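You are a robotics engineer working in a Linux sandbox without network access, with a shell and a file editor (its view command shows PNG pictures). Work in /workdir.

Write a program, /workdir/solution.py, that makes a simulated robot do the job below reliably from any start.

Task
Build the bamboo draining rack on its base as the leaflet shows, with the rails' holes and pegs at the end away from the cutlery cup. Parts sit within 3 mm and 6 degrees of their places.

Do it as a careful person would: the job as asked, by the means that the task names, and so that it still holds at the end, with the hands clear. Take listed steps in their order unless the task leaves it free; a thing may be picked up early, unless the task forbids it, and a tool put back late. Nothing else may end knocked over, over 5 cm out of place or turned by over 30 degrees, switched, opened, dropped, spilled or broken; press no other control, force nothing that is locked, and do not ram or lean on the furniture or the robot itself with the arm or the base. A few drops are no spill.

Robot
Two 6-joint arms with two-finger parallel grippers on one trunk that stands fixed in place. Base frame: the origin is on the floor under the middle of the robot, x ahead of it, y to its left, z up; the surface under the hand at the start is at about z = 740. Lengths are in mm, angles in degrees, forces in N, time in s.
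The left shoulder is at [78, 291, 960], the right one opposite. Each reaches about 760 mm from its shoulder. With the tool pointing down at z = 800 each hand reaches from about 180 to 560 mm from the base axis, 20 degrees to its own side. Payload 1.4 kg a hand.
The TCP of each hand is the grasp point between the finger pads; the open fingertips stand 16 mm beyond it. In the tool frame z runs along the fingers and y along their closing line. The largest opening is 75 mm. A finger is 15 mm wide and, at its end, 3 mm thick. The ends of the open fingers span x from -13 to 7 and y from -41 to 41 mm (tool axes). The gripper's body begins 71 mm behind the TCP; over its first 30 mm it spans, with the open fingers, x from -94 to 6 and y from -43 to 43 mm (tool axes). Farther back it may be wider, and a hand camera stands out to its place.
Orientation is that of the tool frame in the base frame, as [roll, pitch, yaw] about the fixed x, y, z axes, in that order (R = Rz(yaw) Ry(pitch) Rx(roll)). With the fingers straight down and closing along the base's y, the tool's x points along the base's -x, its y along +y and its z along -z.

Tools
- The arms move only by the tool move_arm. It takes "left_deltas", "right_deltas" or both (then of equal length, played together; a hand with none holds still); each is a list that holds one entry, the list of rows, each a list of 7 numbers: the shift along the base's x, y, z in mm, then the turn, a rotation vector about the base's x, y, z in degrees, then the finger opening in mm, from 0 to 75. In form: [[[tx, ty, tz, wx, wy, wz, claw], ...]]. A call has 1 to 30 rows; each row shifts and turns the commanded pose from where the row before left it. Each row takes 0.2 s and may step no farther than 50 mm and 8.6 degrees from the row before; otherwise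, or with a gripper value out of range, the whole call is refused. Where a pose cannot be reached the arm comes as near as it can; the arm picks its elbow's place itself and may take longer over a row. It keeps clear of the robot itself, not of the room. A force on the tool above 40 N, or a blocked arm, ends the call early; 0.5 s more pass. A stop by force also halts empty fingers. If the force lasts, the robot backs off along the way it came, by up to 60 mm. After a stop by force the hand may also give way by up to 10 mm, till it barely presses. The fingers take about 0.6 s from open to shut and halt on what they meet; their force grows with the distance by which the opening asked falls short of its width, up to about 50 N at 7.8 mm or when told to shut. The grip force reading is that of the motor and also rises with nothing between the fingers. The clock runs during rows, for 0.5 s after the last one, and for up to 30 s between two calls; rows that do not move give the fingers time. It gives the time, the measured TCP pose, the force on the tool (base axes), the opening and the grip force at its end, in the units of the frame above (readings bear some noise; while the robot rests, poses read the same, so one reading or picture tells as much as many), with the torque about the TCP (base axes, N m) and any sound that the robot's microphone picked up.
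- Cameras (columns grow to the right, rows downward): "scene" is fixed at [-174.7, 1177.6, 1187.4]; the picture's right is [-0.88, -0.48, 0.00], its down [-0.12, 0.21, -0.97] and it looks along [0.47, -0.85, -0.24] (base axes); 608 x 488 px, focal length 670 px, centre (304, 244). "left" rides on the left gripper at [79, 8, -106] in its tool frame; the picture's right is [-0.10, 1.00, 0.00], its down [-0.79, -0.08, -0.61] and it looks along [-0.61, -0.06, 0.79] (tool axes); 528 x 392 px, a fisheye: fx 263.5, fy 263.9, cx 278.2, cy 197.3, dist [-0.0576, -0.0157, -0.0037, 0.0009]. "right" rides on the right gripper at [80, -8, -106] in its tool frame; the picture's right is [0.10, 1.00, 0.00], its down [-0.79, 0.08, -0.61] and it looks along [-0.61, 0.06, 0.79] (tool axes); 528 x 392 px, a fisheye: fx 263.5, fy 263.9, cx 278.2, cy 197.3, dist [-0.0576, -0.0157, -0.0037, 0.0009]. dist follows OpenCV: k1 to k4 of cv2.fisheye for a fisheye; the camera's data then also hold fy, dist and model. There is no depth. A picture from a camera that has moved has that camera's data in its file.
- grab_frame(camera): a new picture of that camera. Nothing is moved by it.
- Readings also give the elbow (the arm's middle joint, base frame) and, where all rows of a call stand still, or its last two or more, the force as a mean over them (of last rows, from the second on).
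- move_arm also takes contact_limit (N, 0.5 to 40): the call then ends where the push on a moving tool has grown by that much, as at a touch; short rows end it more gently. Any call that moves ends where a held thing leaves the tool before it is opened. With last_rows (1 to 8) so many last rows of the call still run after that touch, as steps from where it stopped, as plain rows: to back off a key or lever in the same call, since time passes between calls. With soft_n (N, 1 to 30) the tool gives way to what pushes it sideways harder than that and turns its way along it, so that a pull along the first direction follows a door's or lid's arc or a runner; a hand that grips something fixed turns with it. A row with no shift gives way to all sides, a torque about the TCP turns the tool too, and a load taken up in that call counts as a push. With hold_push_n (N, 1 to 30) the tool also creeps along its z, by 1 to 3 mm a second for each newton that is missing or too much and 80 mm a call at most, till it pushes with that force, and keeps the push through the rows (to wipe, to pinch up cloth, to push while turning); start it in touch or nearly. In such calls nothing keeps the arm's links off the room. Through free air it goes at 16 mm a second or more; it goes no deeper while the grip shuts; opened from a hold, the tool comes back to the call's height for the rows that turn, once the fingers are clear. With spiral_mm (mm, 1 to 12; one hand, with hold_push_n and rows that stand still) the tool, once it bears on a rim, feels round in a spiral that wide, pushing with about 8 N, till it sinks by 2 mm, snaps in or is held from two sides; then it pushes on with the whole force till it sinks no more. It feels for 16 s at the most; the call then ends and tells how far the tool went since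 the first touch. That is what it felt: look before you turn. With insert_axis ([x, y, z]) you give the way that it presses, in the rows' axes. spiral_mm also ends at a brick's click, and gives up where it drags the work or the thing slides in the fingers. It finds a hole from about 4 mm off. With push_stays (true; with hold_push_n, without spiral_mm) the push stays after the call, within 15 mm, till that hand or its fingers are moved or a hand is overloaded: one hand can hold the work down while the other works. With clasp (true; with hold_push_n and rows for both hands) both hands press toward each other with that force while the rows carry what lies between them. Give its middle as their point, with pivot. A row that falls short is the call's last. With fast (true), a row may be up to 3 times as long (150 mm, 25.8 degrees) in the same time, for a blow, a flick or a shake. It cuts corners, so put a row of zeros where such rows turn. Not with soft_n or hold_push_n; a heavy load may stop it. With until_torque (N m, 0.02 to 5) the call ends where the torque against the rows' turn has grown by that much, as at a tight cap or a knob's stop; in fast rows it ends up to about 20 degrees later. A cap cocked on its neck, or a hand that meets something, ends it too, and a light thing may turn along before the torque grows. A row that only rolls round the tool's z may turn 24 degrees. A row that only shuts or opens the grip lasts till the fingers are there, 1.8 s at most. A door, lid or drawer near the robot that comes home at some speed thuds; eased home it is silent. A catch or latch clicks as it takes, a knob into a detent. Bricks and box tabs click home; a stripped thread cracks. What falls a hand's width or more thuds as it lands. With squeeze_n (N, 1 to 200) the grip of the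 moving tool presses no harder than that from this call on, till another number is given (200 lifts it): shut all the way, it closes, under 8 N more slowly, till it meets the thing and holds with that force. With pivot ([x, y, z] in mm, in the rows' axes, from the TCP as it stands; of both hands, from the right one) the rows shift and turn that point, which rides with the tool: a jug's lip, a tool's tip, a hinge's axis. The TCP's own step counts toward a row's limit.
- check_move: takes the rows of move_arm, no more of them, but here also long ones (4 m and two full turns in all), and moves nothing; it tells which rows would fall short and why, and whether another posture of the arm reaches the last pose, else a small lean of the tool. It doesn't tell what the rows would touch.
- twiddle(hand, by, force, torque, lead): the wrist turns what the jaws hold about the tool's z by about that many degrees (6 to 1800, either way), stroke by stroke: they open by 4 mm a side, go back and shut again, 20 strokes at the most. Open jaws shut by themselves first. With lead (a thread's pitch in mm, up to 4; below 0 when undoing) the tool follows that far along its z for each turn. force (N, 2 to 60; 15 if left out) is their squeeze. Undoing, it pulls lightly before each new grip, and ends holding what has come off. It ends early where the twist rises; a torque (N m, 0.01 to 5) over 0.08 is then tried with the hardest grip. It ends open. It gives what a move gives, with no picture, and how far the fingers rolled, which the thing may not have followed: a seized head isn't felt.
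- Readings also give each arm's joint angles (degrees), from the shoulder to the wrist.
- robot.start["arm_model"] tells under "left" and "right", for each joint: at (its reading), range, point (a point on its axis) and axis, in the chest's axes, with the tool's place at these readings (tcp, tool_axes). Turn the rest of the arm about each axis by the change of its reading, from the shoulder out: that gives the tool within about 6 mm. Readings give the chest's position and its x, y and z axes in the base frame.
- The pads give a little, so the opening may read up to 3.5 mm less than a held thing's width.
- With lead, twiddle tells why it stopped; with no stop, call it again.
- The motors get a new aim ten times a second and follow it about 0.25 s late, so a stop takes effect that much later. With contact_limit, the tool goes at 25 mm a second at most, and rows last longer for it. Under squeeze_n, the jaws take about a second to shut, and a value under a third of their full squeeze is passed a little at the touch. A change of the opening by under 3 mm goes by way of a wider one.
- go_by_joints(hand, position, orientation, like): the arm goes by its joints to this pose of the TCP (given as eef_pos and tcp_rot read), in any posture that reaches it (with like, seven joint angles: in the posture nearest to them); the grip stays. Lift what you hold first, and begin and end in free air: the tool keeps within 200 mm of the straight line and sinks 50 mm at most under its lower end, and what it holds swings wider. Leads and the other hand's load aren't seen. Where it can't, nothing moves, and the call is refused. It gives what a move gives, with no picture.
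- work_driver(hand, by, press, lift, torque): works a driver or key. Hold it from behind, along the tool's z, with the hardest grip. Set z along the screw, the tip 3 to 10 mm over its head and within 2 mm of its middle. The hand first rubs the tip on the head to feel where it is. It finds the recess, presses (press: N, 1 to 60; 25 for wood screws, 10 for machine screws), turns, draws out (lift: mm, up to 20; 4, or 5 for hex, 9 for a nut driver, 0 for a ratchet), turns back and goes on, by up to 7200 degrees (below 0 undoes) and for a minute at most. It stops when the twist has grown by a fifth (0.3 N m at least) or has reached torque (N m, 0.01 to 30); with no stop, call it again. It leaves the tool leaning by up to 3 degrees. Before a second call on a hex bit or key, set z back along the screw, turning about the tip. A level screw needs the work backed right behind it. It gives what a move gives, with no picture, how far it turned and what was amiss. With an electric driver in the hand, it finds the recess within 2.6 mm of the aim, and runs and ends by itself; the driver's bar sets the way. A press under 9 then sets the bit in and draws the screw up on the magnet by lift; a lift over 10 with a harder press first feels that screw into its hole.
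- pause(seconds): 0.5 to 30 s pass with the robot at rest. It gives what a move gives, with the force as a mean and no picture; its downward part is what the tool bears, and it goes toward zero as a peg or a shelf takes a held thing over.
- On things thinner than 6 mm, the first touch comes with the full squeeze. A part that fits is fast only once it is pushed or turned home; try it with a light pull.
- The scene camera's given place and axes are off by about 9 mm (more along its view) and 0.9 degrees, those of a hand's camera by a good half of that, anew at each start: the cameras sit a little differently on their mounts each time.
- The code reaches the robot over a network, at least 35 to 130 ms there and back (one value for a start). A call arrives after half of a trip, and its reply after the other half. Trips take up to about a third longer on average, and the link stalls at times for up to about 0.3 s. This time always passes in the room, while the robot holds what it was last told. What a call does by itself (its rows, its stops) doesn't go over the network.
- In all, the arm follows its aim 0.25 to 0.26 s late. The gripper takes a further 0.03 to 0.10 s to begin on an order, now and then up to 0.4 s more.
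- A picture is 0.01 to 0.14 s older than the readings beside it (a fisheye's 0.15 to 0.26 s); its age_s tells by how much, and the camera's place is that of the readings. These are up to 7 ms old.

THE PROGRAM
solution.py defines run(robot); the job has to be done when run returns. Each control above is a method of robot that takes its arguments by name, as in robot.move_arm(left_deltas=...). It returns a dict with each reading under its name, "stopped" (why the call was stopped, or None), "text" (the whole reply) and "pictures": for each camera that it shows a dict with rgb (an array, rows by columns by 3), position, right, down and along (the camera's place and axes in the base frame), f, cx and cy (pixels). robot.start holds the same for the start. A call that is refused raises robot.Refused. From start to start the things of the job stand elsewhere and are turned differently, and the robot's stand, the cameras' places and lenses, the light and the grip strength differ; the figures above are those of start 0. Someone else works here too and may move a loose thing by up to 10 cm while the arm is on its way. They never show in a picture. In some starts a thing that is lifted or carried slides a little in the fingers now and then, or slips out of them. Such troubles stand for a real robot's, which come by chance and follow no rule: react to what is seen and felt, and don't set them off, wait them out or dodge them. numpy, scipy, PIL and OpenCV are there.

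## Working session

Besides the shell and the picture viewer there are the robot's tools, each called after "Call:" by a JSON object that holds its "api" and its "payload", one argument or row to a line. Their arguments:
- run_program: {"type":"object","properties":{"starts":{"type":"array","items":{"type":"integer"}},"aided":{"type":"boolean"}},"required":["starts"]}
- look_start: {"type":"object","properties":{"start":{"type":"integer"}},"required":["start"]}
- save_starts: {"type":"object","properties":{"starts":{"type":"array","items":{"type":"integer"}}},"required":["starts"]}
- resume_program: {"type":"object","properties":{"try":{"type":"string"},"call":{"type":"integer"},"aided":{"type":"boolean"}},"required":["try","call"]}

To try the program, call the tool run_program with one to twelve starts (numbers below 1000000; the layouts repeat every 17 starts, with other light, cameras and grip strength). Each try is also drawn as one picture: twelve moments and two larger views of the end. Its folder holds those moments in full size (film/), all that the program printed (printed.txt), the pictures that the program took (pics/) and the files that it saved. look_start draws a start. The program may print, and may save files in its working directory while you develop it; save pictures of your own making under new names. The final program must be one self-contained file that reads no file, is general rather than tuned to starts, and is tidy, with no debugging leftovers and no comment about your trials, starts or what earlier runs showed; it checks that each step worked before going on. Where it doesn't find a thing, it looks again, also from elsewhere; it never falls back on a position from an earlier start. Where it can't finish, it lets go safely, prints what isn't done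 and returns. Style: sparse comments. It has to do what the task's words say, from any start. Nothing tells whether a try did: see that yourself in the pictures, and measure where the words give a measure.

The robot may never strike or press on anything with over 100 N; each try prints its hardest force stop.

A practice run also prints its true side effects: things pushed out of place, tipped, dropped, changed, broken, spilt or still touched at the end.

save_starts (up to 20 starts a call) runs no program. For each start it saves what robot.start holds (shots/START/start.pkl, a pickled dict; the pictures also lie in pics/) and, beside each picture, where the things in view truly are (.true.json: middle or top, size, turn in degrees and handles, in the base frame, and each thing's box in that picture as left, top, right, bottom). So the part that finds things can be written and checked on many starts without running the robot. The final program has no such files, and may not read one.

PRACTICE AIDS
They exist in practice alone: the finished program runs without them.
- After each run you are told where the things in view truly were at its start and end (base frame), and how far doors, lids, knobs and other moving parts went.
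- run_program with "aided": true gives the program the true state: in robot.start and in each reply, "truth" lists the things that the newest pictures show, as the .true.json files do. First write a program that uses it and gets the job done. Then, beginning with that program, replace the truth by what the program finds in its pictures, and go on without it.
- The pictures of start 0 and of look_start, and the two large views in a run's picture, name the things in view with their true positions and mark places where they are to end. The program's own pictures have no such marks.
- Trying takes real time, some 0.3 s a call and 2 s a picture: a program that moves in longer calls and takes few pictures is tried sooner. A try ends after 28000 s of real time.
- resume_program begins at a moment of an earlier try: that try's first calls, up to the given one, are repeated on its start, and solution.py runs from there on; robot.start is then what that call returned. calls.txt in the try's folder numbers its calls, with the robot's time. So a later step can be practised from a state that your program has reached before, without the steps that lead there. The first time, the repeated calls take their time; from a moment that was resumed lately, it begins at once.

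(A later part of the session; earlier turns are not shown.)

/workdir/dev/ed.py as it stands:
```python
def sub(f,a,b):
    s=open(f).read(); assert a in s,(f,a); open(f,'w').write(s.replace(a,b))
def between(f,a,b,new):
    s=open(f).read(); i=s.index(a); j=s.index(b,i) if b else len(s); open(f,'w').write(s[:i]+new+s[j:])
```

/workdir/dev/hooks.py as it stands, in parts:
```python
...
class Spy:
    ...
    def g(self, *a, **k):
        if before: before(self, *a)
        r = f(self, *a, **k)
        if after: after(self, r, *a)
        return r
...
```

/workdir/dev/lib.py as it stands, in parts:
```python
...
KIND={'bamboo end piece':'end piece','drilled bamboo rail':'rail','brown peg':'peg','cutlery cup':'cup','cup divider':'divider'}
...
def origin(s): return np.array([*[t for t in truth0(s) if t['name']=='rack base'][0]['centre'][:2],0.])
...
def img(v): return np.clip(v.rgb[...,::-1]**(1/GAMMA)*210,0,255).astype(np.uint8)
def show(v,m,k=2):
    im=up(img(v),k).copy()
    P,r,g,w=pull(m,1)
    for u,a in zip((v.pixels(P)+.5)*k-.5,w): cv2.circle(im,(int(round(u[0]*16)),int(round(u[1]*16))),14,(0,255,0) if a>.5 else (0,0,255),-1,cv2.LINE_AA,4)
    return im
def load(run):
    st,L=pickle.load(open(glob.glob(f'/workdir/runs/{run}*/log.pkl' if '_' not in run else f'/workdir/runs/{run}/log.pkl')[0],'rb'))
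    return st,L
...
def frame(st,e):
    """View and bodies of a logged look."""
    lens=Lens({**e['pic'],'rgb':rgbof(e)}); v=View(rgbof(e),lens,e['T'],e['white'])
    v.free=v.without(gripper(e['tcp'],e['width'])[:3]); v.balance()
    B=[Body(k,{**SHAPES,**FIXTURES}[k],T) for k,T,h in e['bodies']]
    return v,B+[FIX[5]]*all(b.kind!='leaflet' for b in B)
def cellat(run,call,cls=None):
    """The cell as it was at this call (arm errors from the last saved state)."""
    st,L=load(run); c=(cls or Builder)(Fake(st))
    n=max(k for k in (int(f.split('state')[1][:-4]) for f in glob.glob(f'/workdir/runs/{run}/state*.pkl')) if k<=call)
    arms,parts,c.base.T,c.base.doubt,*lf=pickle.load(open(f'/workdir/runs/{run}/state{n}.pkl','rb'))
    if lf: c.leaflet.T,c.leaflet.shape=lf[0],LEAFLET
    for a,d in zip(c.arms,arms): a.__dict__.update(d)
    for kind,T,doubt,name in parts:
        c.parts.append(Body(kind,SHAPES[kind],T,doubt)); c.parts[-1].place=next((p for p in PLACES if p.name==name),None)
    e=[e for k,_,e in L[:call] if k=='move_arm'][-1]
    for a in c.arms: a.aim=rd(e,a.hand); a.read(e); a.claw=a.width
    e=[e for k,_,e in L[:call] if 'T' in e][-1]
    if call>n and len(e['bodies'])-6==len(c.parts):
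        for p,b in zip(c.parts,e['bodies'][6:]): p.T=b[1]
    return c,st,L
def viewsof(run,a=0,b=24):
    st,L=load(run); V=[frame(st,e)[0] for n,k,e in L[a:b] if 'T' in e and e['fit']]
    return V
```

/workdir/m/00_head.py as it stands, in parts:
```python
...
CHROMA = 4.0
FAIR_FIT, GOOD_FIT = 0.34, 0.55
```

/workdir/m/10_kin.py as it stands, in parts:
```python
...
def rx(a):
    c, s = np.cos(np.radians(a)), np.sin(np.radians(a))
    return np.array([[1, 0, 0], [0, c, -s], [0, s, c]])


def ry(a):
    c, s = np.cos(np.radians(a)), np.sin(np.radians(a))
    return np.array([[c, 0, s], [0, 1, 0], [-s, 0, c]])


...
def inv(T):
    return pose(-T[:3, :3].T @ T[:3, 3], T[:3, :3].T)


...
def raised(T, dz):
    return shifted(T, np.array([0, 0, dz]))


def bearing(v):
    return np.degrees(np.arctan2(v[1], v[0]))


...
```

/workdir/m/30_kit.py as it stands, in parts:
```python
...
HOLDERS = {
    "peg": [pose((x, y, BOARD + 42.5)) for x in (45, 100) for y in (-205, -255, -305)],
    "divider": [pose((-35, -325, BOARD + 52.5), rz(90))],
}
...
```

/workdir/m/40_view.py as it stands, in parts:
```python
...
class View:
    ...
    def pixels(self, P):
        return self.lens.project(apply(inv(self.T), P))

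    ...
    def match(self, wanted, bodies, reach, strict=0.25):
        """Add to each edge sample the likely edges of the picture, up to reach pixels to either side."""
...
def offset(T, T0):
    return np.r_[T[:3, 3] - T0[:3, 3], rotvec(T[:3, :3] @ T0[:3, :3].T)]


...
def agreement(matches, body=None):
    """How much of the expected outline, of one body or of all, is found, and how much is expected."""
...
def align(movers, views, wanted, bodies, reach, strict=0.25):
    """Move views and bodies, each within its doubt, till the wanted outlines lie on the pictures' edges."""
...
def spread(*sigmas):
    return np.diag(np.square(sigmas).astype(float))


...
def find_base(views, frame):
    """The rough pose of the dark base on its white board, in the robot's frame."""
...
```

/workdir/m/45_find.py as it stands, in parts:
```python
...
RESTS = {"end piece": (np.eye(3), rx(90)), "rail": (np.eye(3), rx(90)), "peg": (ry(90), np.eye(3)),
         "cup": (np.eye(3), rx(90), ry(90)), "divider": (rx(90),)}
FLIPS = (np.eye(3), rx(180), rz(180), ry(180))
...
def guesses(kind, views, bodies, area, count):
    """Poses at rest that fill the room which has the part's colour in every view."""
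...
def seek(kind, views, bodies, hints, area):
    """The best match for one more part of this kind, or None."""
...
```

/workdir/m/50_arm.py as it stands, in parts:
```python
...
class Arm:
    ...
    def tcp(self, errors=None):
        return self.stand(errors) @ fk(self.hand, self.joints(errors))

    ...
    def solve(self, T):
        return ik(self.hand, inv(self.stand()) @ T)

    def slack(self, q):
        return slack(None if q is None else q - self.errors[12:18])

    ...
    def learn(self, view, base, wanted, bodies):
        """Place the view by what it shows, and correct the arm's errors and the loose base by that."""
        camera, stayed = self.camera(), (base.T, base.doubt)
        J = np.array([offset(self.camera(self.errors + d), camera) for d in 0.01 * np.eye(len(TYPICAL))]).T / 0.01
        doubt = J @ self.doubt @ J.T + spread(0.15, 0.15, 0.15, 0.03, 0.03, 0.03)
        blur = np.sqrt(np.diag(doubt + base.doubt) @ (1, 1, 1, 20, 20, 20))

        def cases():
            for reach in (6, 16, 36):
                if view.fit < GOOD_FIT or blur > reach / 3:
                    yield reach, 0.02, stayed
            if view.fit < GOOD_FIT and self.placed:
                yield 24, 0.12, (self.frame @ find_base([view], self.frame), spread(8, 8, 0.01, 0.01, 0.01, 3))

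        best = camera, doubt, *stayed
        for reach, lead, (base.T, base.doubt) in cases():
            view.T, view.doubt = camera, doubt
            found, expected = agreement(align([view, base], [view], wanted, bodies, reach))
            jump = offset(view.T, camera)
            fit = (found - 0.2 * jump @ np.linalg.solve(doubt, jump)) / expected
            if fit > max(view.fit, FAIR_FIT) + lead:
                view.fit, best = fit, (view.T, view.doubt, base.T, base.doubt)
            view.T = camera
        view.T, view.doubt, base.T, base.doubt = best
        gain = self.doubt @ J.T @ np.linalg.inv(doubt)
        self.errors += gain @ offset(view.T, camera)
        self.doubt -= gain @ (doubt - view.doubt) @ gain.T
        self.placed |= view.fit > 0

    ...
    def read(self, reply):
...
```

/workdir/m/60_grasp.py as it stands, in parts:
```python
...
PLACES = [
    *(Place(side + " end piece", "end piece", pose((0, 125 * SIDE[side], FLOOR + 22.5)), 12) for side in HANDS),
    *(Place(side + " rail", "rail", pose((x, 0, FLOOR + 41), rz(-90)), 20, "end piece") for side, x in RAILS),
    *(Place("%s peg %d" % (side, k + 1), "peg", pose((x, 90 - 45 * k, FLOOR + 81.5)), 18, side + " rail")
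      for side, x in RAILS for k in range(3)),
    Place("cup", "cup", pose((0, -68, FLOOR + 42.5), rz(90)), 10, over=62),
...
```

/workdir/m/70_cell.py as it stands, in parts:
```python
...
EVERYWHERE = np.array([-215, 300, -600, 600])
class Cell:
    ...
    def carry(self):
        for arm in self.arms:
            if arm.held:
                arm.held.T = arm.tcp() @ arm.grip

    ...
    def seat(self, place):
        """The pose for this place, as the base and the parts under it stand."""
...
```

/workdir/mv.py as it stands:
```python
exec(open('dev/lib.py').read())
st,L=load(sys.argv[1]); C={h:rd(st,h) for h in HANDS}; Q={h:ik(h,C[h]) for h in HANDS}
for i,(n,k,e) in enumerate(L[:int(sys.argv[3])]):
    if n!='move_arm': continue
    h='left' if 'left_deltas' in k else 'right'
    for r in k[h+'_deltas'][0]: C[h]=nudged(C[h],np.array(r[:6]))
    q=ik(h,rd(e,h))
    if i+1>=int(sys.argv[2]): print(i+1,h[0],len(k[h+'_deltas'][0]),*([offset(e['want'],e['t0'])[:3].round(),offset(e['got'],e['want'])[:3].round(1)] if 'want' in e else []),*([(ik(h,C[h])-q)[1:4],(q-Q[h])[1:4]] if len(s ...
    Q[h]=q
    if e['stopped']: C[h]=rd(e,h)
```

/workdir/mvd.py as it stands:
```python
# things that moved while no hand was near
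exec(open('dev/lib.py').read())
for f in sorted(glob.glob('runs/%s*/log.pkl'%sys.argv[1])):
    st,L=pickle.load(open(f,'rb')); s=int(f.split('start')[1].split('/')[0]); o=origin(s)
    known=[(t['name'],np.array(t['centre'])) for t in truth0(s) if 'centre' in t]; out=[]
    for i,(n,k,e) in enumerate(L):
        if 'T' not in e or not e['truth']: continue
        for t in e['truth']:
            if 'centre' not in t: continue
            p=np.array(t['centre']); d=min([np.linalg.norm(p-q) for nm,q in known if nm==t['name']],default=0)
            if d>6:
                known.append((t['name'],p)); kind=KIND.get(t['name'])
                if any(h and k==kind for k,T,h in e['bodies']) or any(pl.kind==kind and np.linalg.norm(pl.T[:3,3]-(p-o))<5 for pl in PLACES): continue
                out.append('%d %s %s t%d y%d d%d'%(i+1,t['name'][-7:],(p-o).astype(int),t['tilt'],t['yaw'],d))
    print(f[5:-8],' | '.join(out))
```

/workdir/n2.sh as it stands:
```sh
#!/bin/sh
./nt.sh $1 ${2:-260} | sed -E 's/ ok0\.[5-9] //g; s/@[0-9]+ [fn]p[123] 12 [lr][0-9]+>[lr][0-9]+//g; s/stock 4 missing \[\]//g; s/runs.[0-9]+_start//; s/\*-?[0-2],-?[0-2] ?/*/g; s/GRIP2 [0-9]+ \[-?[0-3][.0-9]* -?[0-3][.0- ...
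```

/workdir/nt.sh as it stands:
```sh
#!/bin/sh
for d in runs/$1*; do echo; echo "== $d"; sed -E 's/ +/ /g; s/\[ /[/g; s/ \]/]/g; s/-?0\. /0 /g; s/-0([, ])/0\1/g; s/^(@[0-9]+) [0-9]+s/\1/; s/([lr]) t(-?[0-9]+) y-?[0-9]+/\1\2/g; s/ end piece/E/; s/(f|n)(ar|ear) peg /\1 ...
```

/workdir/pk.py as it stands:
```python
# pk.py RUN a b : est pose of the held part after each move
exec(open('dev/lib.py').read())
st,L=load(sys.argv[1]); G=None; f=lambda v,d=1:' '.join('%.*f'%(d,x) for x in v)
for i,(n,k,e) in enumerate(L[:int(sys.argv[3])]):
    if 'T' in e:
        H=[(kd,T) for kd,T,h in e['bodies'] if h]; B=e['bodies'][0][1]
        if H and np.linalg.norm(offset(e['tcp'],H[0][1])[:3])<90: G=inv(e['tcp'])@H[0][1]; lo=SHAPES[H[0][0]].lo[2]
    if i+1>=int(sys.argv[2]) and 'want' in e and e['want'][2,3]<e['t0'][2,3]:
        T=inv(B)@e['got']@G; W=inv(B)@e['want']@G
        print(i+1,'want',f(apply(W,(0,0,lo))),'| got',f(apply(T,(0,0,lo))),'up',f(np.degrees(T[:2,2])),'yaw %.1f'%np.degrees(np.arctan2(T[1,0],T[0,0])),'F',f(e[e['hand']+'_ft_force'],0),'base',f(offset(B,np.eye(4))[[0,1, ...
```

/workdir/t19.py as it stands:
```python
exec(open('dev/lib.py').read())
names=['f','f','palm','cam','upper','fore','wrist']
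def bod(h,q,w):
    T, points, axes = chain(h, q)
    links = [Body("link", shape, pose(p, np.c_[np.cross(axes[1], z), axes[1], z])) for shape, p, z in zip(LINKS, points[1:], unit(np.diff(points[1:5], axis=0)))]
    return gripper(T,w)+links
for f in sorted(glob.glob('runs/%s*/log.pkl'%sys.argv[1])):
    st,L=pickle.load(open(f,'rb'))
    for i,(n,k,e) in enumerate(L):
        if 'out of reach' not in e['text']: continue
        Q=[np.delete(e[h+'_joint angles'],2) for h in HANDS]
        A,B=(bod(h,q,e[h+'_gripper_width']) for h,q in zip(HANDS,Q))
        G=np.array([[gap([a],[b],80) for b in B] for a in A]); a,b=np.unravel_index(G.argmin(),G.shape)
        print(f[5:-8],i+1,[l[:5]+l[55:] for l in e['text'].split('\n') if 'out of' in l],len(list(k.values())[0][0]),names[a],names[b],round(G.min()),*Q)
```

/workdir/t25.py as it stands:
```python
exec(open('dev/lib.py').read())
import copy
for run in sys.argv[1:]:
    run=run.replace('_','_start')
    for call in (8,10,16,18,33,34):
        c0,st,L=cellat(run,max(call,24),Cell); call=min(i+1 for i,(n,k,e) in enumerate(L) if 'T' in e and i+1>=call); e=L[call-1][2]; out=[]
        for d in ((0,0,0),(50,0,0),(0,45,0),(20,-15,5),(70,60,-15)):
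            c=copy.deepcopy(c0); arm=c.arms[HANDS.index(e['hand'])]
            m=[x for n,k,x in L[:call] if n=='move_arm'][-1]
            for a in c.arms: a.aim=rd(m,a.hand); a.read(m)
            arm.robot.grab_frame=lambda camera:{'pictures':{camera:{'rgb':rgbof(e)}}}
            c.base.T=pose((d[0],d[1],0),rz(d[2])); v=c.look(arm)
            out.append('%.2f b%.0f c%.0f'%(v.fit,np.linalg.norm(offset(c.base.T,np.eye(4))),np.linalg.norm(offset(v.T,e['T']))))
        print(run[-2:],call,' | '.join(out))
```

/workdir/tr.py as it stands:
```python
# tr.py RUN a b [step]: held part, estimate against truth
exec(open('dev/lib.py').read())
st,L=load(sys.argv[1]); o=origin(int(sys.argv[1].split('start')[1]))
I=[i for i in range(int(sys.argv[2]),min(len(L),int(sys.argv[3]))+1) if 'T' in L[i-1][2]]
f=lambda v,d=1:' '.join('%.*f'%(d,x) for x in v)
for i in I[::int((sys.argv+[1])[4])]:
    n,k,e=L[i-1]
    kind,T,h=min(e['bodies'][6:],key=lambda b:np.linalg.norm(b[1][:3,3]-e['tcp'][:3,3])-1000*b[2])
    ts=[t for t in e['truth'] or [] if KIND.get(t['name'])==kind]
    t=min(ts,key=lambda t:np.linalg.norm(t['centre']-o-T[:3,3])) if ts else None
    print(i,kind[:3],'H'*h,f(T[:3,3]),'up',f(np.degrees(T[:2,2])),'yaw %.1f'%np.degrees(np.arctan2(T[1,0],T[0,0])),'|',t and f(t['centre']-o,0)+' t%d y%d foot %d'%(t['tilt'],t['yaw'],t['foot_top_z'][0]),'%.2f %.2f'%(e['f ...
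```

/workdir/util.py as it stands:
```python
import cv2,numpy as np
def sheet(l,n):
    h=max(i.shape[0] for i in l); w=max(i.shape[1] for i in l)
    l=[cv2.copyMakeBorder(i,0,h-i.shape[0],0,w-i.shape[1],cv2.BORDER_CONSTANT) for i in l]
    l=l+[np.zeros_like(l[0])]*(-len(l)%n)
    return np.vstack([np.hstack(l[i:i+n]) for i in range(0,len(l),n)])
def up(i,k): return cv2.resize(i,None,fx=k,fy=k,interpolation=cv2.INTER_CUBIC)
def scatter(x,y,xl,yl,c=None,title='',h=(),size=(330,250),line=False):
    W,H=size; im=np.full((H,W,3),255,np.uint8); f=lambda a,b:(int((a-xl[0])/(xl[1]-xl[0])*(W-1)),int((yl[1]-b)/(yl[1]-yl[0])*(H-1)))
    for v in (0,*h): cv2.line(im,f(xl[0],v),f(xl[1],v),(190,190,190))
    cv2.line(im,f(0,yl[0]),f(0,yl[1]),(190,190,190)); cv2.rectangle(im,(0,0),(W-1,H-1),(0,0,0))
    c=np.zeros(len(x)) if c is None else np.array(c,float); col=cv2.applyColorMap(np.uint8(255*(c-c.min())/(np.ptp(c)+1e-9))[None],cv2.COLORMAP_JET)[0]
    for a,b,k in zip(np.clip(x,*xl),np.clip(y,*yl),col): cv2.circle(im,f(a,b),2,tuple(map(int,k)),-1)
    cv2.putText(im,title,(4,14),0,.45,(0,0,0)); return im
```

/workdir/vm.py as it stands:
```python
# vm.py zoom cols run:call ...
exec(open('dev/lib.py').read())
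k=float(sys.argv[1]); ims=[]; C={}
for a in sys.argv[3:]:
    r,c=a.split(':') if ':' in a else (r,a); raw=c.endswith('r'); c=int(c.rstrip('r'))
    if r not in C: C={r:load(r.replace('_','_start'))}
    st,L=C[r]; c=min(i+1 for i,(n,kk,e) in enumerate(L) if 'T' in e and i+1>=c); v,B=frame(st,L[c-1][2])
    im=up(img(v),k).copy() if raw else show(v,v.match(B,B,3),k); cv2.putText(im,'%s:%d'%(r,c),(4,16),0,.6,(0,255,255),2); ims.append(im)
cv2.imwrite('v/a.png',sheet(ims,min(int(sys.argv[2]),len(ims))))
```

```bash
cd /workdir; ./n2.sh 017; python mvd.py 017
```

```text
== 69
69 {'peg': [0, 18]} s8[] @24 rightE 12 r-4>r0 *@45 leftE 12 l0>l0 *@64 nR 20 l0>l0 
TROUBLE 72 the rail slipped out of the left hand @82 nR 20 l0>l0 *@101 fR 20 l20>l20 GRIP1 111 [0.1 0 -0.1] **GRIP1 119 [1.5 3.1 0.2] *-1,-9 *0,-6 *0,-4 GRIP1 135 [0 0.1 -0.2] *_step(self, *a) File "solution.py", line 1592, in step return self.insert(holds[-1], place) ~~~~~~~~~~~^^^^^^^^^^^^^^^^^^ File "solution.py", line 1538, in insert arm.trim(arm.solve(shifted(arm.tcp(), aside - landed))) ~~~~~~~~^^^^^^^^^^^^^^^^^^^^^^^^^^^^^^^^^^^^^^^^^^^^^^^ File "solution.py", line 954, in trim left = offset(fk(self.hand, self.joints()), fk(self.hand, q)) ~~^^^^^^^^^^^^^^ File "solution.py", line 123, in fk return chain(hand, q)[0] ~~~~~^^^^^^^^^ File "solution.py", line 107, in chain A = rz(-s * q[0]) ~^^^ TypeError: 'NoneType' object is not subscriptable 
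== 70
70 {'cup': [0, 19], 'divider': [0, 16]} s8[] @24 rightE 12 r0>r0 *@42 leftE 12 l29>l30 *@65 nR 20 l0>l0 *@84 fR 20 l30>l29 *0,3 * **3,3 * ** * ** *@234 cup 52 r10>r9 DROP cup [-128. -275. 905.] 
TROUBLE 244 the cup slipped out of the right hand @253 cup 52 r9>r9 *@273 divider 3 r20>r19 DROP divider [-110 -277. 854.] 
TROUBLE 283 the divider slipped out of the right hand s4['divider'] s12['divider'] @309 
TROUBLE 309 no divider was found s4['divider'] s12['divider'] @335 
TROUBLE 335 no divider was found s4['divider'] s12['divider'] @361 
TROUBLE 361 no divider was found s4['divider'] s12['divider'] @387 
TROUBLE 387 no divider was found s4['divider'] s12['peg', 'divider'] @413 
TROUBLE 413 no peg was found s4['rail', 'peg', 'divider'] s12['peg', 'divider'] @439 rightE 12 l20>l20 
TROUBLE 443 the left arm didn't get to its place 
== 71
71 {'rail': [1, 15], 'peg': [2, 18]} s8[] @24 rightE 12 r0>r0 *@43 leftE 17.2 r0>r20>l-1>l0 *@82 nR 20 l0>l0 *@101 fR 20 l-19>l-19 DROP rail [-28. 206. 875.] 
TROUBLE 112 the rail slipped out of the left hand @122 fR 20 l-20>l-19 ** * *4,-3 ***4,-2 * DROP peg [43. -2. 872.] 
TROUBLE 208 the peg slipped out of the right hand s4['peg'] s12['peg'] *3,3 *6,5 *3,6 *-7,-4 *-3,0 *-3,-1 * * *_step(self, *a) File "solution.py", line 1592, in step return self.insert(holds[-1], place) ~~~~~~~~~~~^^^^^^^^^^^^^^^^^^ File "solution.py", line 1538, in insert arm.trim(arm.solve(shifted(arm.tcp(), aside - landed))) ~~~~~~~~^^^^^^^^^^^^^^^^^^^^^^^^^^^^^^^^^^^^^^^^^^^^^^^ File "solution.py", line 954, in trim left = offset(fk(self.hand, self.joints()), fk(self.hand, q)) ~~^^^^^^^^^^^^^^ File "solution.py", line 123, in fk return chain(hand, q)[0] ~~~~~^^^^^^^^^ File "solution.py", line 107, in chain A = rz(-s * q[0]) ~^^^ TypeError: 'NoneType' object is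 not subscriptable 
== 77
77 {'peg': [0, 21]} s8[] @24 rightE 12 r0>r0 *@42 leftE 17.2 r29>r81>l-52>l0 *@76 nR 20 l19>l20 *@95 fR 20 l-9>l-10 * DROP peg [52. 73. 880.] 
TROUBLE 127 the peg slipped out of the left hand *2,3 ** *3,1 * **2,4 ** * ****@260 np3 12 l2>l-70 GRIP2 276 [-2.4 0.6 -4.4] **********1,-3 **** 
TROUBLE 316 the np3 doesn't go in @326 **@343 cup 2.3 r20>r19 
TROUBLE 347 the cup isn't where it was @357 cup 2.3 r19>r19 *@376 divider 3 r29>r30 *s2[] OPEN: [] 
== 80
80 {'end piece': [1, 20], 'rail': [0, 12]} s8[] @24 rightE 62.4 r0>r0 *@43 leftE 12 r-49>r-16>l63>l30 DROP end piece [-146. -201. 886.] 
TROUBLE 54 theE slipped out of the right hand @63 leftE 12 l40>l40 
TROUBLE 74 the left arm was stopped: out of reach @85 *@98 rightE 45 r-9>r71>l-73>l29 ***@140 nR 20 l0>l0 DROP rail [20 251. 855.] 
TROUBLE 152 the rail slipped out of the left hand @162 nR 20 l10>l9 *@181 fR 20 l29>l29 *0,3 *** ***** **** **** * *@352 cup 2.3 r10>r9 *@371 divider 3 r20>r19 *s2[] OPEN: [] 
== 81
81 {'peg': [0, 17]} s8[] @24 rightE 12 r0>r0 *@43 leftE 62.4 r39>r39 *@65 nR 20 l0>l0 
TROUBLE 72 no free way for the left arm @82 
TROUBLE 88 no rail can be grasped @98 
TROUBLE 98 no rail can be grasped @108 
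TROUBLE 108 no rail can be grasped @117 
TROUBLE 117 no rail can be grasped @127 
TROUBLE 127 no rail can be grasped @136 
TROUBLE 136 no rail can be grasped @145 rightE 17.2 r17>r20 
TROUBLE 158 the right arm was stopped: out of reach 
== 82
82 {'cup': [0, 20], 'divider': [0, 23]} s8[] @24 leftE 12 l0>l0 *@43 rightE 12 l0>l0 *@64 nR 20 l0>l0 *@83 fR 20 l0>l0 * 
TROUBLE 102 the fR wasn't seen to sit home @113 nR 20 r0>r0 GRIP2 123 [-0.2 -2.8 -5.3] 
TROUBLE 125 the right arm was stopped: out of reach @137 * *4,5 * **** * ** ** **@289 cup 2.3 l29>l29 DROP cup [-48. -197. 874.] 
TROUBLE 300 the cup slipped out of the left hand @309 cup 52 r0>r0 *@327 divider 3 r20>r19 DROP divider [-85. -271. 886.] 
TROUBLE 337 the divider slipped out of the right hand @346 divider 45 l0>l-17>r65>r19 *s2[] OPEN: [] 
== 84
84 {'end piece': [1, 20], 'rail': [0, 22]} s8[] @24 rightE 12 r0>r0 **@44 leftE 12 l19>l20 DROP end piece [-28. 18. 843.] 
TROUBLE 54 theE slipped out of the left hand s4['end piece'] s12['end piece'] @82 leftE 12 l40>l39 GRIP1 92 [-2.3 -0.1 -0.4] 
TROUBLE 93 the left arm was stopped: out of reach s3['end piece'] s11['end piece'] @119 * 
TROUBLE 132 the leftE wasn't seen to sit home s4['end piece'] s12['end piece'] @161 leftE 12 l0>l0 
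TROUBLE 164 theE isn't where it was @174 leftE 12 l0>l0 
TROUBLE 177 theE isn't where it was s3[] @188 leftE 12 l10>l9 
TROUBLE 191 theE isn't where it was s3[] @202 leftE 12 l10>l10 
TROUBLE 205 theE isn't where it was @215 leftE 62.4 r18>r20 GRIP1 224 [-1.9 -0.1 0.3] 
TROUBLE 226 the right arm was stopped: out of reach 
017_start69 
017_start70 246 ery cup [-135 -273  794] t0 y-46 d57 | 285 divider [-138 -208  774] t90 y-161 d158
017_start71 211 own peg [ 45 -36 819] t90 y179 d68
017_start77 129 own peg [105  75 766] t108 y97 d281 | 324 own peg [-155  334  965] t109 y111 d284 | 347 ery cup [ -97 -237  794] t0 y-89 d88
017_start80 56 d piece [-119 -222  758] t90 y-91 d50 | 56 ery cup [-112 -333  794] t0 y-81 d8 | 83 d piece [-169  382  963] t38 y-160 d265 | 155 oo rail [ 22 252 768] t0 y-1 d57
017_start81 80 oo rail [-139  370  983] t2 y19 d139 | 91 oo rail [  8 300 768] t0 y0 d48
017_start82 135 oo rail [ -27 -516  987] t9 y160 d177 | 302 ery cup [ -48 -183  794] t0 y-175 d181 | 339 divider [-138 -233  753] t90 y-135 d147
017_start84 57 d piece [-26  18 784] t5 y-27 d145 | 101 d piece [-204  380  970] t39 y-160 d77
```

```bash
cd /workdir && cat > ps.py <<'E'
# ps.py run_start calls: loose parts and misfits in the saved states
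exec(open('dev/lib.py').read())
run=sys.argv[1].replace('_','_start')
for n in sys.argv[2:]:
    arms,parts,B,*_=pickle.load(open(f'runs/{run}/state{n}.pkl','rb')); out=[]
    for k,T,d,name in parts:
        if name:
            e=offset(T,B@next(p for p in PLACES if p.name==name).T)
            if np.abs(e).max()>1.9: out.append('%s off %s'%(name,e.round(1)))
        elif not any(np.linalg.norm(offset(T,H)[:3])<3 for H in HOLDERS.get(k,())): out.append('%s %s t%d y%d'%(k,T[:3,3].round().astype(int),np.degrees(np.arccos(min(1,T[2,2]))),bearing(T[:,0])))
    print(n,'base',offset(B,np.eye(4))[[0,1,5]].round(1),sum(bool(p[3]) for p in parts),'fitted;',' | '.join(out))
E
python ps.py 017_81 65 82 98 145; cat > t20.py <<'E'
exec(open('dev/lib.py').read())
c,st,L=cellat('017_start81',70); arm=c.arms[0]
part=min(c.parts,key=lambda p:np.linalg.norm(p.T[:3,3]-arm.tcp()[:3,3])); grip=inv(arm.tcp())@part.T
arm.read(L[71][2]); arm.held=part; arm.grip=grip; c.carry(); arm.claw=0
pl=PLACES[3]; goal=arm.solve(raised(c.seat(pl),40)@inv(grip)); print(goal,arm.slack(goal),arm.errors[12:18])
E
python t20.py; python mv.py 017_start81 66 72;  python vm.py 0.8 3 017_81:138 140 143 145 149 151
```

```text
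65 base [ 0.4  0.4 -0.1] 2 fitted; rail [-12 345 768] t0 y-6 | rail [-11 219 769] t0 y162 | cup [-111 -325  794] t0 y90
82 base [ 264.9 -142.1  -24. ] 2 fitted; rail [-141  370  984] t1 y19 | rail [-11 219 769] t0 y162 | cup [-111 -325  794] t0 y90
98 base [ 264.9 -142.1  -24. ] 2 fitted; rail [  8 300 769] t0 y0 | rail [-11 219 769] t0 y162 | cup [-111 -325  794] t0 y90
145 base [ 264.8 -142.   -24. ] 1 fitted; rail [  8 300 769] t0 y0 | rail [-11 219 769] t0 y162 | cup [-111 -325  794] t0 y90 | end piece [   0 -127  778] t2 y0
None -99.0 [-0.    0.3  -0.19 -1.79  2.35  0.05]
66 r 20 [-134. -530.  155.] [2.6 1.7 3.2] 75.0 
67 l 12 [117. 220. -86.] [ 0.5 -0.9 -0.5] 40.0 
69 l 8 [  0.   1. -39.] [-1.6  1.7  0. ] 40.0 
71 l 2 19.8 
72 l 7 [-0. -0. 35.] [ 0.5  0.2 -3.1] 19.8 
```

View /workdir/v/a.png

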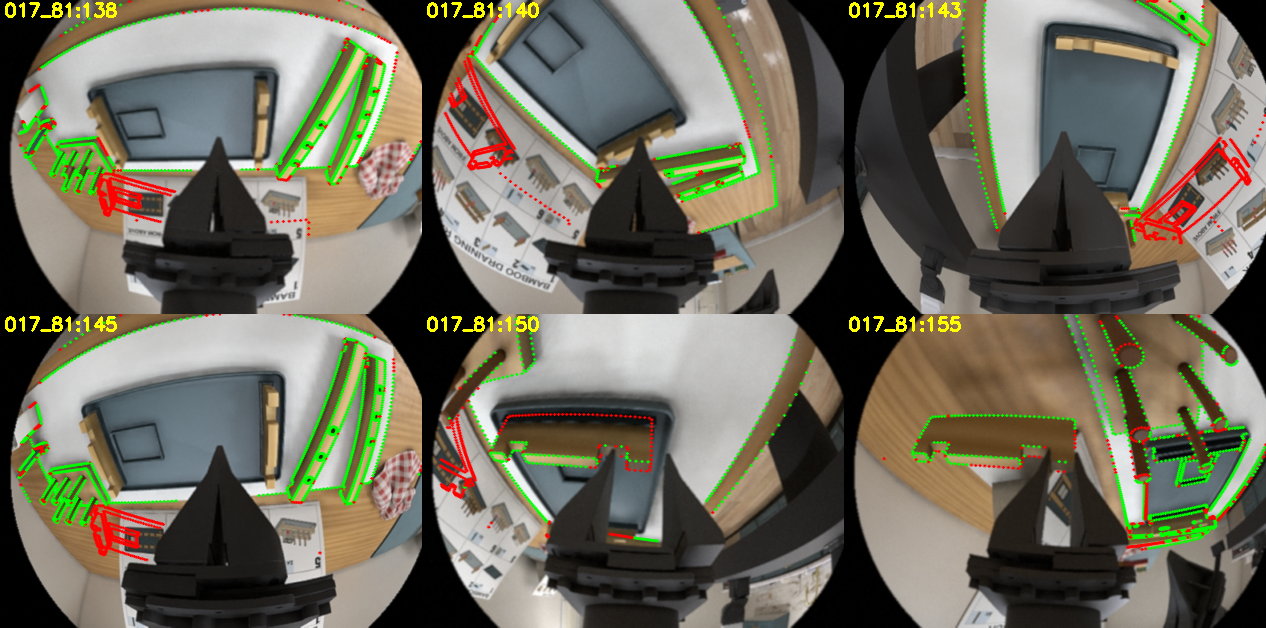

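```bash
cd /workdir && cat > bj.py <<'E'
exec(open('dev/lib.py').read())
for f in sorted(glob.glob('runs/%s*/log.pkl'%sys.argv[1])):
    st,L=pickle.load(open(f,'rb')); B=np.eye(4); out=[]; F=[]
    for i,(n,k,e) in enumerate(L):
        if 'T' in e:
            d=offset(e['bodies'][0][1],B); B=e['bodies'][0][1]; F.append(e['fit'])
            if np.abs(d).max()>2.5: out.append('%d:%s'%(i+1,d[[0,1,5]].round().astype(int)))
    print(f[5:-8],np.percentile(F,(2,10,50)),*out)
E
python bj.py 017; python t19.py 017 | cut -c1-150; python pk.py 017_start69 108 143;  python tr.py 017_start69 100 143; python vm.py 0.8 3 017_69:111 119 135 017_82:100 101 102
```

```text
017_start69 [0.51 0.59 0.68] 106:[-209   -6  -30] 119:[174 407  42] 135:[ 276 -687  -66]
017_start70 [0.55 0.59 0.65] 405:[135 351 -57] 426:[-136 -345   57] 428:[ 0 -3  0] 431:[-248  404   57]
017_start71 [0.56 0.62 0.69] 299:[-22 359 -36]
017_start77 [0.53 0.58 0.68]
017_start80 [0.5  0.58 0.67] 49:[ 17 137 -39] 56:[-2  7 -1] 72:[ -14 -143   39]
017_start81 [0.51 0.6  0.74] 70:[283 209   9] 77:[ -18 -352  -33] 155:[-266  143   24]
017_start82 [0.41 0.56 0.66] 102:[ -70 -364   27] 122:[-107  515  -30] 132:[ 176 -157    3] 137:[0 5 0]
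017_start84 [0.27 0.55 0.7 ] 67:[-224 -461  -24] 78:[  0 906  24] 92:[  68 -653   18] 96:[ 206 -262  -12] 111:[-49 471  -6] 131:[-196  390  -45] 132:[ 406 -529   -6] 136:[-2  5 -1] 138:[  30 -262   -5] 141:[-237  396   57] 143:[ 210 -115  -57] 146:[-210  116   57] 148:[ 238 -421  -57] 155:[-162  418   -2] 159:[-335 -167   53] 167:[257 171   6] 169:[-223 -172    0] 208:[223 186   0] 210:[ -92 -396   24] 224:[208 369 -87]
017_start80 74 ['left n: row 21 (row 21: the arm would meet the other arm; short by 3.0 mm and 1.0 degrees)'] 30 palm f -15 [ 10.7  25.8 117.6  -3.3  
017_start81 158 ['rightan: row 11 (row 11: the arm would meet the other arm; short by 5.0 mm and 0.0 degrees)'] 26 f f -5 [41.2 38.1 92.6 -7.9 84.7  0
017_start82 125 ['rightan: row 2 (row 2: the arm would meet the other arm; short by 5.0 mm and 0.0 degrees)'] 30 f fore 8 [ 84.    6.1 112.5  14.3 112
017_start84 93 ["left n: row 23 (row 23: the arm would meet the robot's body; short by 3.0 mm and 0.0 degrees)"] 30 f f 80 [-46.7  -9.2 157.3   6.1  6
017_start84 226 ['rightan: row 13 (row 13: joint 6 at its end (1 is at the shoulder); short by 3.0 mm and 1.0 degrees)'] 30 f f 80 [-21.2   4.1  99.3 
112 want 42.5 -0.4 807.0 | got 41.8 3.9 805.4 up 0.6 0.0 yaw -89.7 F 0 0 1 base -209.0 -4.8 -29.9
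113 want 42.5 -0.4 793.0 | got 43.5 1.7 791.4 up 0.5 -0.1 yaw -89.7 F 1 1 1 base -209.0 -4.8 -29.9
114 want 43.0 0.7 773.0 | got 43.3 2.0 773.1 up 0.5 -0.1 yaw -89.6 F 0 -0 1 base -209.0 -4.8 -29.9
116 want 42.5 -0.4 793.0 | got 43.0 1.1 793.6 up 0.1 0.1 yaw -89.7 F 1 -1 0 base -209.0 -4.8 -29.9
117 want 42.7 0.4 773.0 | got 42.2 1.7 771.9 up 0.5 -0.1 yaw -89.7 F -0 1 2 base -209.0 -4.8 -29.9
126 want 42.6 -0.3 793.0 | got 39.5 -9.3 790.7 up 1.1 0.6 yaw -90.5 F 2 1 1 base -35.0 402.4 12.0
127 want 41.1 -4.8 773.0 | got 38.9 -9.9 774.1 up 0.9 0.5 yaw -90.0 F -0 1 1 base -35.0 402.4 12.0
129 want 42.6 -0.3 793.0 | got 41.4 -6.4 793.2 up 0.6 0.3 yaw -90.3 F 2 0 1 base -35.0 402.4 12.0
130 want 42.0 -3.3 773.0 | got 41.4 -7.8 773.6 up 0.6 0.3 yaw -90.1 F 0 -0 1 base -35.0 402.4 12.0
132 want 42.6 -0.3 793.0 | got 41.3 -4.7 793.2 up 0.5 0.3 yaw -90.0 F 0 0 1 base -35.0 402.4 12.0
133 want 42.0 -2.5 773.0 | got 40.9 -5.9 774.5 up 0.5 0.2 yaw -90.1 F 0 1 2 base -35.0 402.4 12.0
143 want -371.6 121.1 805.2 | got -374.5 120.1 804.6 up 0.4 0.8 yaw -52.4 F 3 -1 -1 base 241.4 -285.0 -54.0
100 rai  -42.0 1.2 796.4 up 0.2 0.0 yaw -89.7 | -42 0 797 t0 y-90 foot 781 0.78 0.00
101 rai  -42.0 1.2 796.4 up 0.2 0.0 yaw -89.7 | -42 0 797 t0 y-90 foot 781 0.62 0.00
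104 rai  10.6 345.9 768.4 up -0.0 0.0 yaw -2.8 | 11 345 768 t0 y-3 foot 752 0.59 0.00
106 rai  10.2 345.5 768.1 up -0.1 0.1 yaw -2.9 | 11 345 768 t0 y-3 foot 752 0.78 0.00
111 rai H -169.7 -23.2 836.8 up 0.6 -0.1 yaw -119.7 | -170 -25 836 t1 y-120 foot 820 0.38 0.00
119 rai H -171.5 -24.7 819.6 up 0.0 -0.5 yaw -119.7 | -171 -26 819 t0 y-120 foot 802 0.69 0.00
135 rai H 7.5 406.2 821.3 up 0.1 0.6 yaw -78.0 | 8 404 820 t1 y-78 foot 803 0.78 0.00
```

View /workdir/v/a.png

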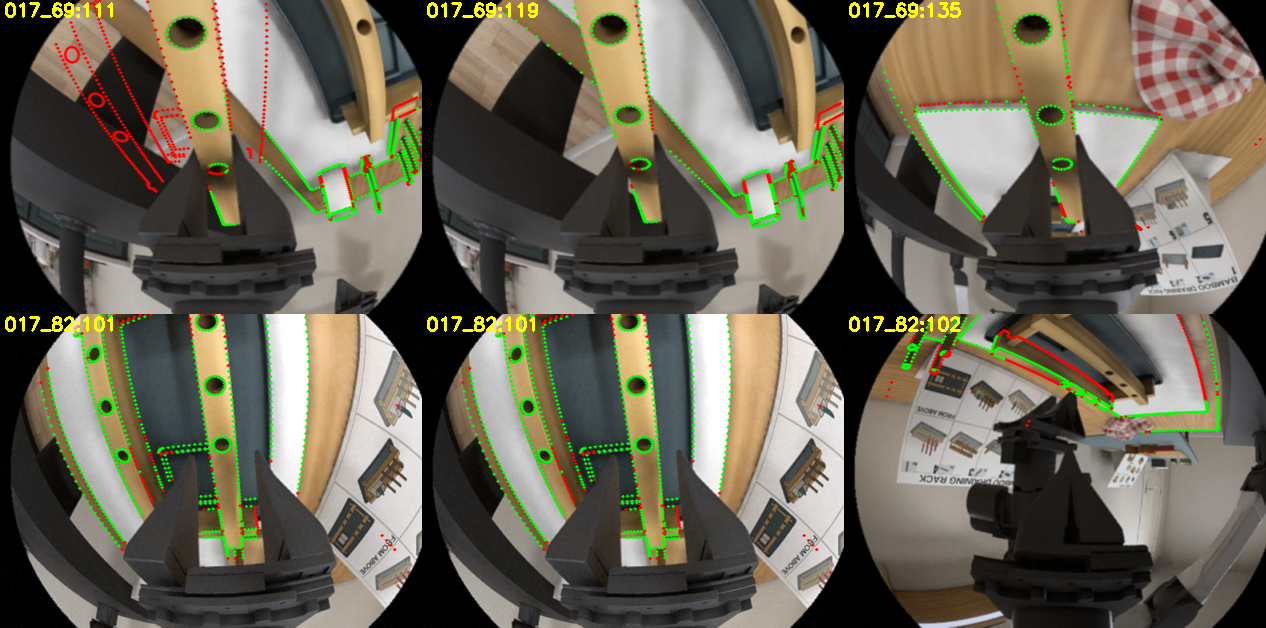

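```bash
cd /workdir && cat > e.py <<'E'
exec(open('dev/ed.py').read())
between('m/50_arm.py','        def cases():','        view.T, view.doubt, base.T, base.doubt = best','''        def cases():
            for reach in (6, 16, 36):
                if view.fit < GOOD_FIT or blur > reach / 3:
                    yield reach, stayed, False
            if view.fit < GOOD_FIT and self.placed:
                yield 24, (self.frame @ find_base([view], self.frame), spread(8, 8, 0.01, 0.01, 0.01, 3)), True

        best = camera, doubt, *stayed
        for reach, (base.T, base.doubt), moved in cases():
            view.T, view.doubt = camera, doubt
            matches = align([view, base], [view], wanted, bodies, reach)
            (found, expected), (own, shown) = agreement(matches), agreement(matches, base)
            jump = offset(view.T, camera)
            fit = (found - 0.2 * jump @ np.linalg.solve(doubt, jump)) / expected
            proven = own > GOOD_FIT * shown + 20 and 5 < np.linalg.norm(offset(base.T, stayed[0])) < 130
            if fit > max(view.fit + 0.02, FAIR_FIT) and (proven or not moved):
                view.fit, best = fit, (view.T, view.doubt, base.T, base.doubt)
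            view.T = camera
''')
sub('m/00_head.py','= 0.34, 0.55','= 0.36, 0.55')
sub('m/45_find.py','"divider": (rx(90),)}','"divider": (np.eye(3), rx(90), ry(90))}')
E
python e.py; python t25.py 014_57 | cut -c1-100
cat > t26.py <<'E'
# dropped parts: name run a b kind x y z tilt yaw
exec(open('dev/lib.py').read())
CASES={'a':('017_start71',208,236,'peg'),'b':('012_start0',210,237,'peg'),'c':('017_start70',283,309,'divider'),'d':('017_start84',54,65,'end piece'),'e':('017_start77',127,137,'peg'),
'f':('017_start82',337,346,'divider'),'g':('017_start82',300,309,'cup'),'h':('014_start65',53,63,'end piece'),'i':('017_start80',54,63,'end piece')}
exec(open('dev/cases.py').read())
ims=[]
for name in sys.argv[1:]:
    run,a,b,kind=CASES[name]; st,L=load(run); o=origin(int(run.split('start')[1])); V=viewsof(run,a,b); E=[e for n,k,e in L[a:b] if 'T' in e and e['fit']]
    v,B=frame(st,E[0]); B=[x for x in B if x.kind!='leaflet']
    ts=[t for e in E for t in e['truth'] if KIND.get(t['name'])==kind and all(np.linalg.norm(t['centre']-o-x.T[:3,3])>8 for x in B if x.kind==kind)]
    t=ts[0]; p=t['centre']-o; print(name,kind,p,t['tilt'],t['yaw'],end=' ')
    for W in ([V[:4],V] if len(V)>5 else [V]):
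        t0=time.time(); G=guesses(kind,W,B,EVERYWHERE,3); q=seek(kind,W,B,[],EVERYWHERE)
        print('|',len(W),[int(np.linalg.norm(g[:3,3]-p)) for g in G],q and '%s t%d %s'%((q.T[:3,3]-p).round(1),np.degrees(np.arccos(q.T[2,2]*.99999)),np.round(q.fit,2)),'%.0fs'%(time.time()-t0),end=' ')
    print()
    for v in V[:4]:
        u=v.pixels(p).astype(int); im=cv2.copyMakeBorder(show(v,v.match([q],B+[q],3),2) if q else up(img(v),2),140,140,140,140,0); u=np.clip(u,0,(527,391)); ims.append(im[2*u[1]:2*u[1]+280,2*u[0]:2*u[0]+280])
cv2.imwrite('v/a.png',sheet(ims,4))
E
touch dev/cases.py; python t26.py a b c d
```

```text
57 8 0.68 b0 c1 | 0.69 b0 c1 | 0.69 b0 c1 | 0.69 b0 c1 | 0.69 b0 c1
57 10 0.68 b0 c2 | 0.68 b0 c1 | 0.68 b0 c1 | 0.68 b0 c1 | 0.68 b0 c1
57 16 0.67 b0 c0 | 0.67 b1 c0 | 0.67 b1 c0 | 0.67 b1 c0 | 0.67 b1 c0
57 18 0.70 b0 c1 | 0.70 b1 c1 | 0.70 b1 c1 | 0.70 b1 c1 | 0.70 b1 c1
57 34 0.58 b0 c1 | 0.00 b50 c1 | 0.00 b45 c1 | 0.00 b25 c1 | 0.00 b93 c1
57 34 0.68 b0 c1 | 0.69 b0 c1 | 0.69 b0 c1 | 0.69 b0 c1 | 0.69 b0 c1
a peg [ 45. -36. 819.] 90 179.0 | 4 [511, 476, 496, 551, 551, 551] None 2s | 12 [590, 567, 599, 393, 393, 391] None 3s 
b peg [  8.  41. 819.] 90 90.0 | 4 [419, 431, 407, 41, 41, 41] None 2s | 12 [415, 19, 19, 16, 16, 439] None 3s 
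c divider [-138. -208.  774.] 90 -161.0 | 4 [33, 31, 42, 13, 1, 17] [-0.4 -0.6  0.9] t89 [  0.63 217.9    0.99] 2s | 12 [37, 31, 45, 9, 17, 21] [-0.4 -0.6  0.9] t89 [  0.63 217.89   0.99] 4s 
d end piece [-26.  18. 784.] 5 -27.0 | 4 [346, 322, 335, 384, 367] None 2s 
```

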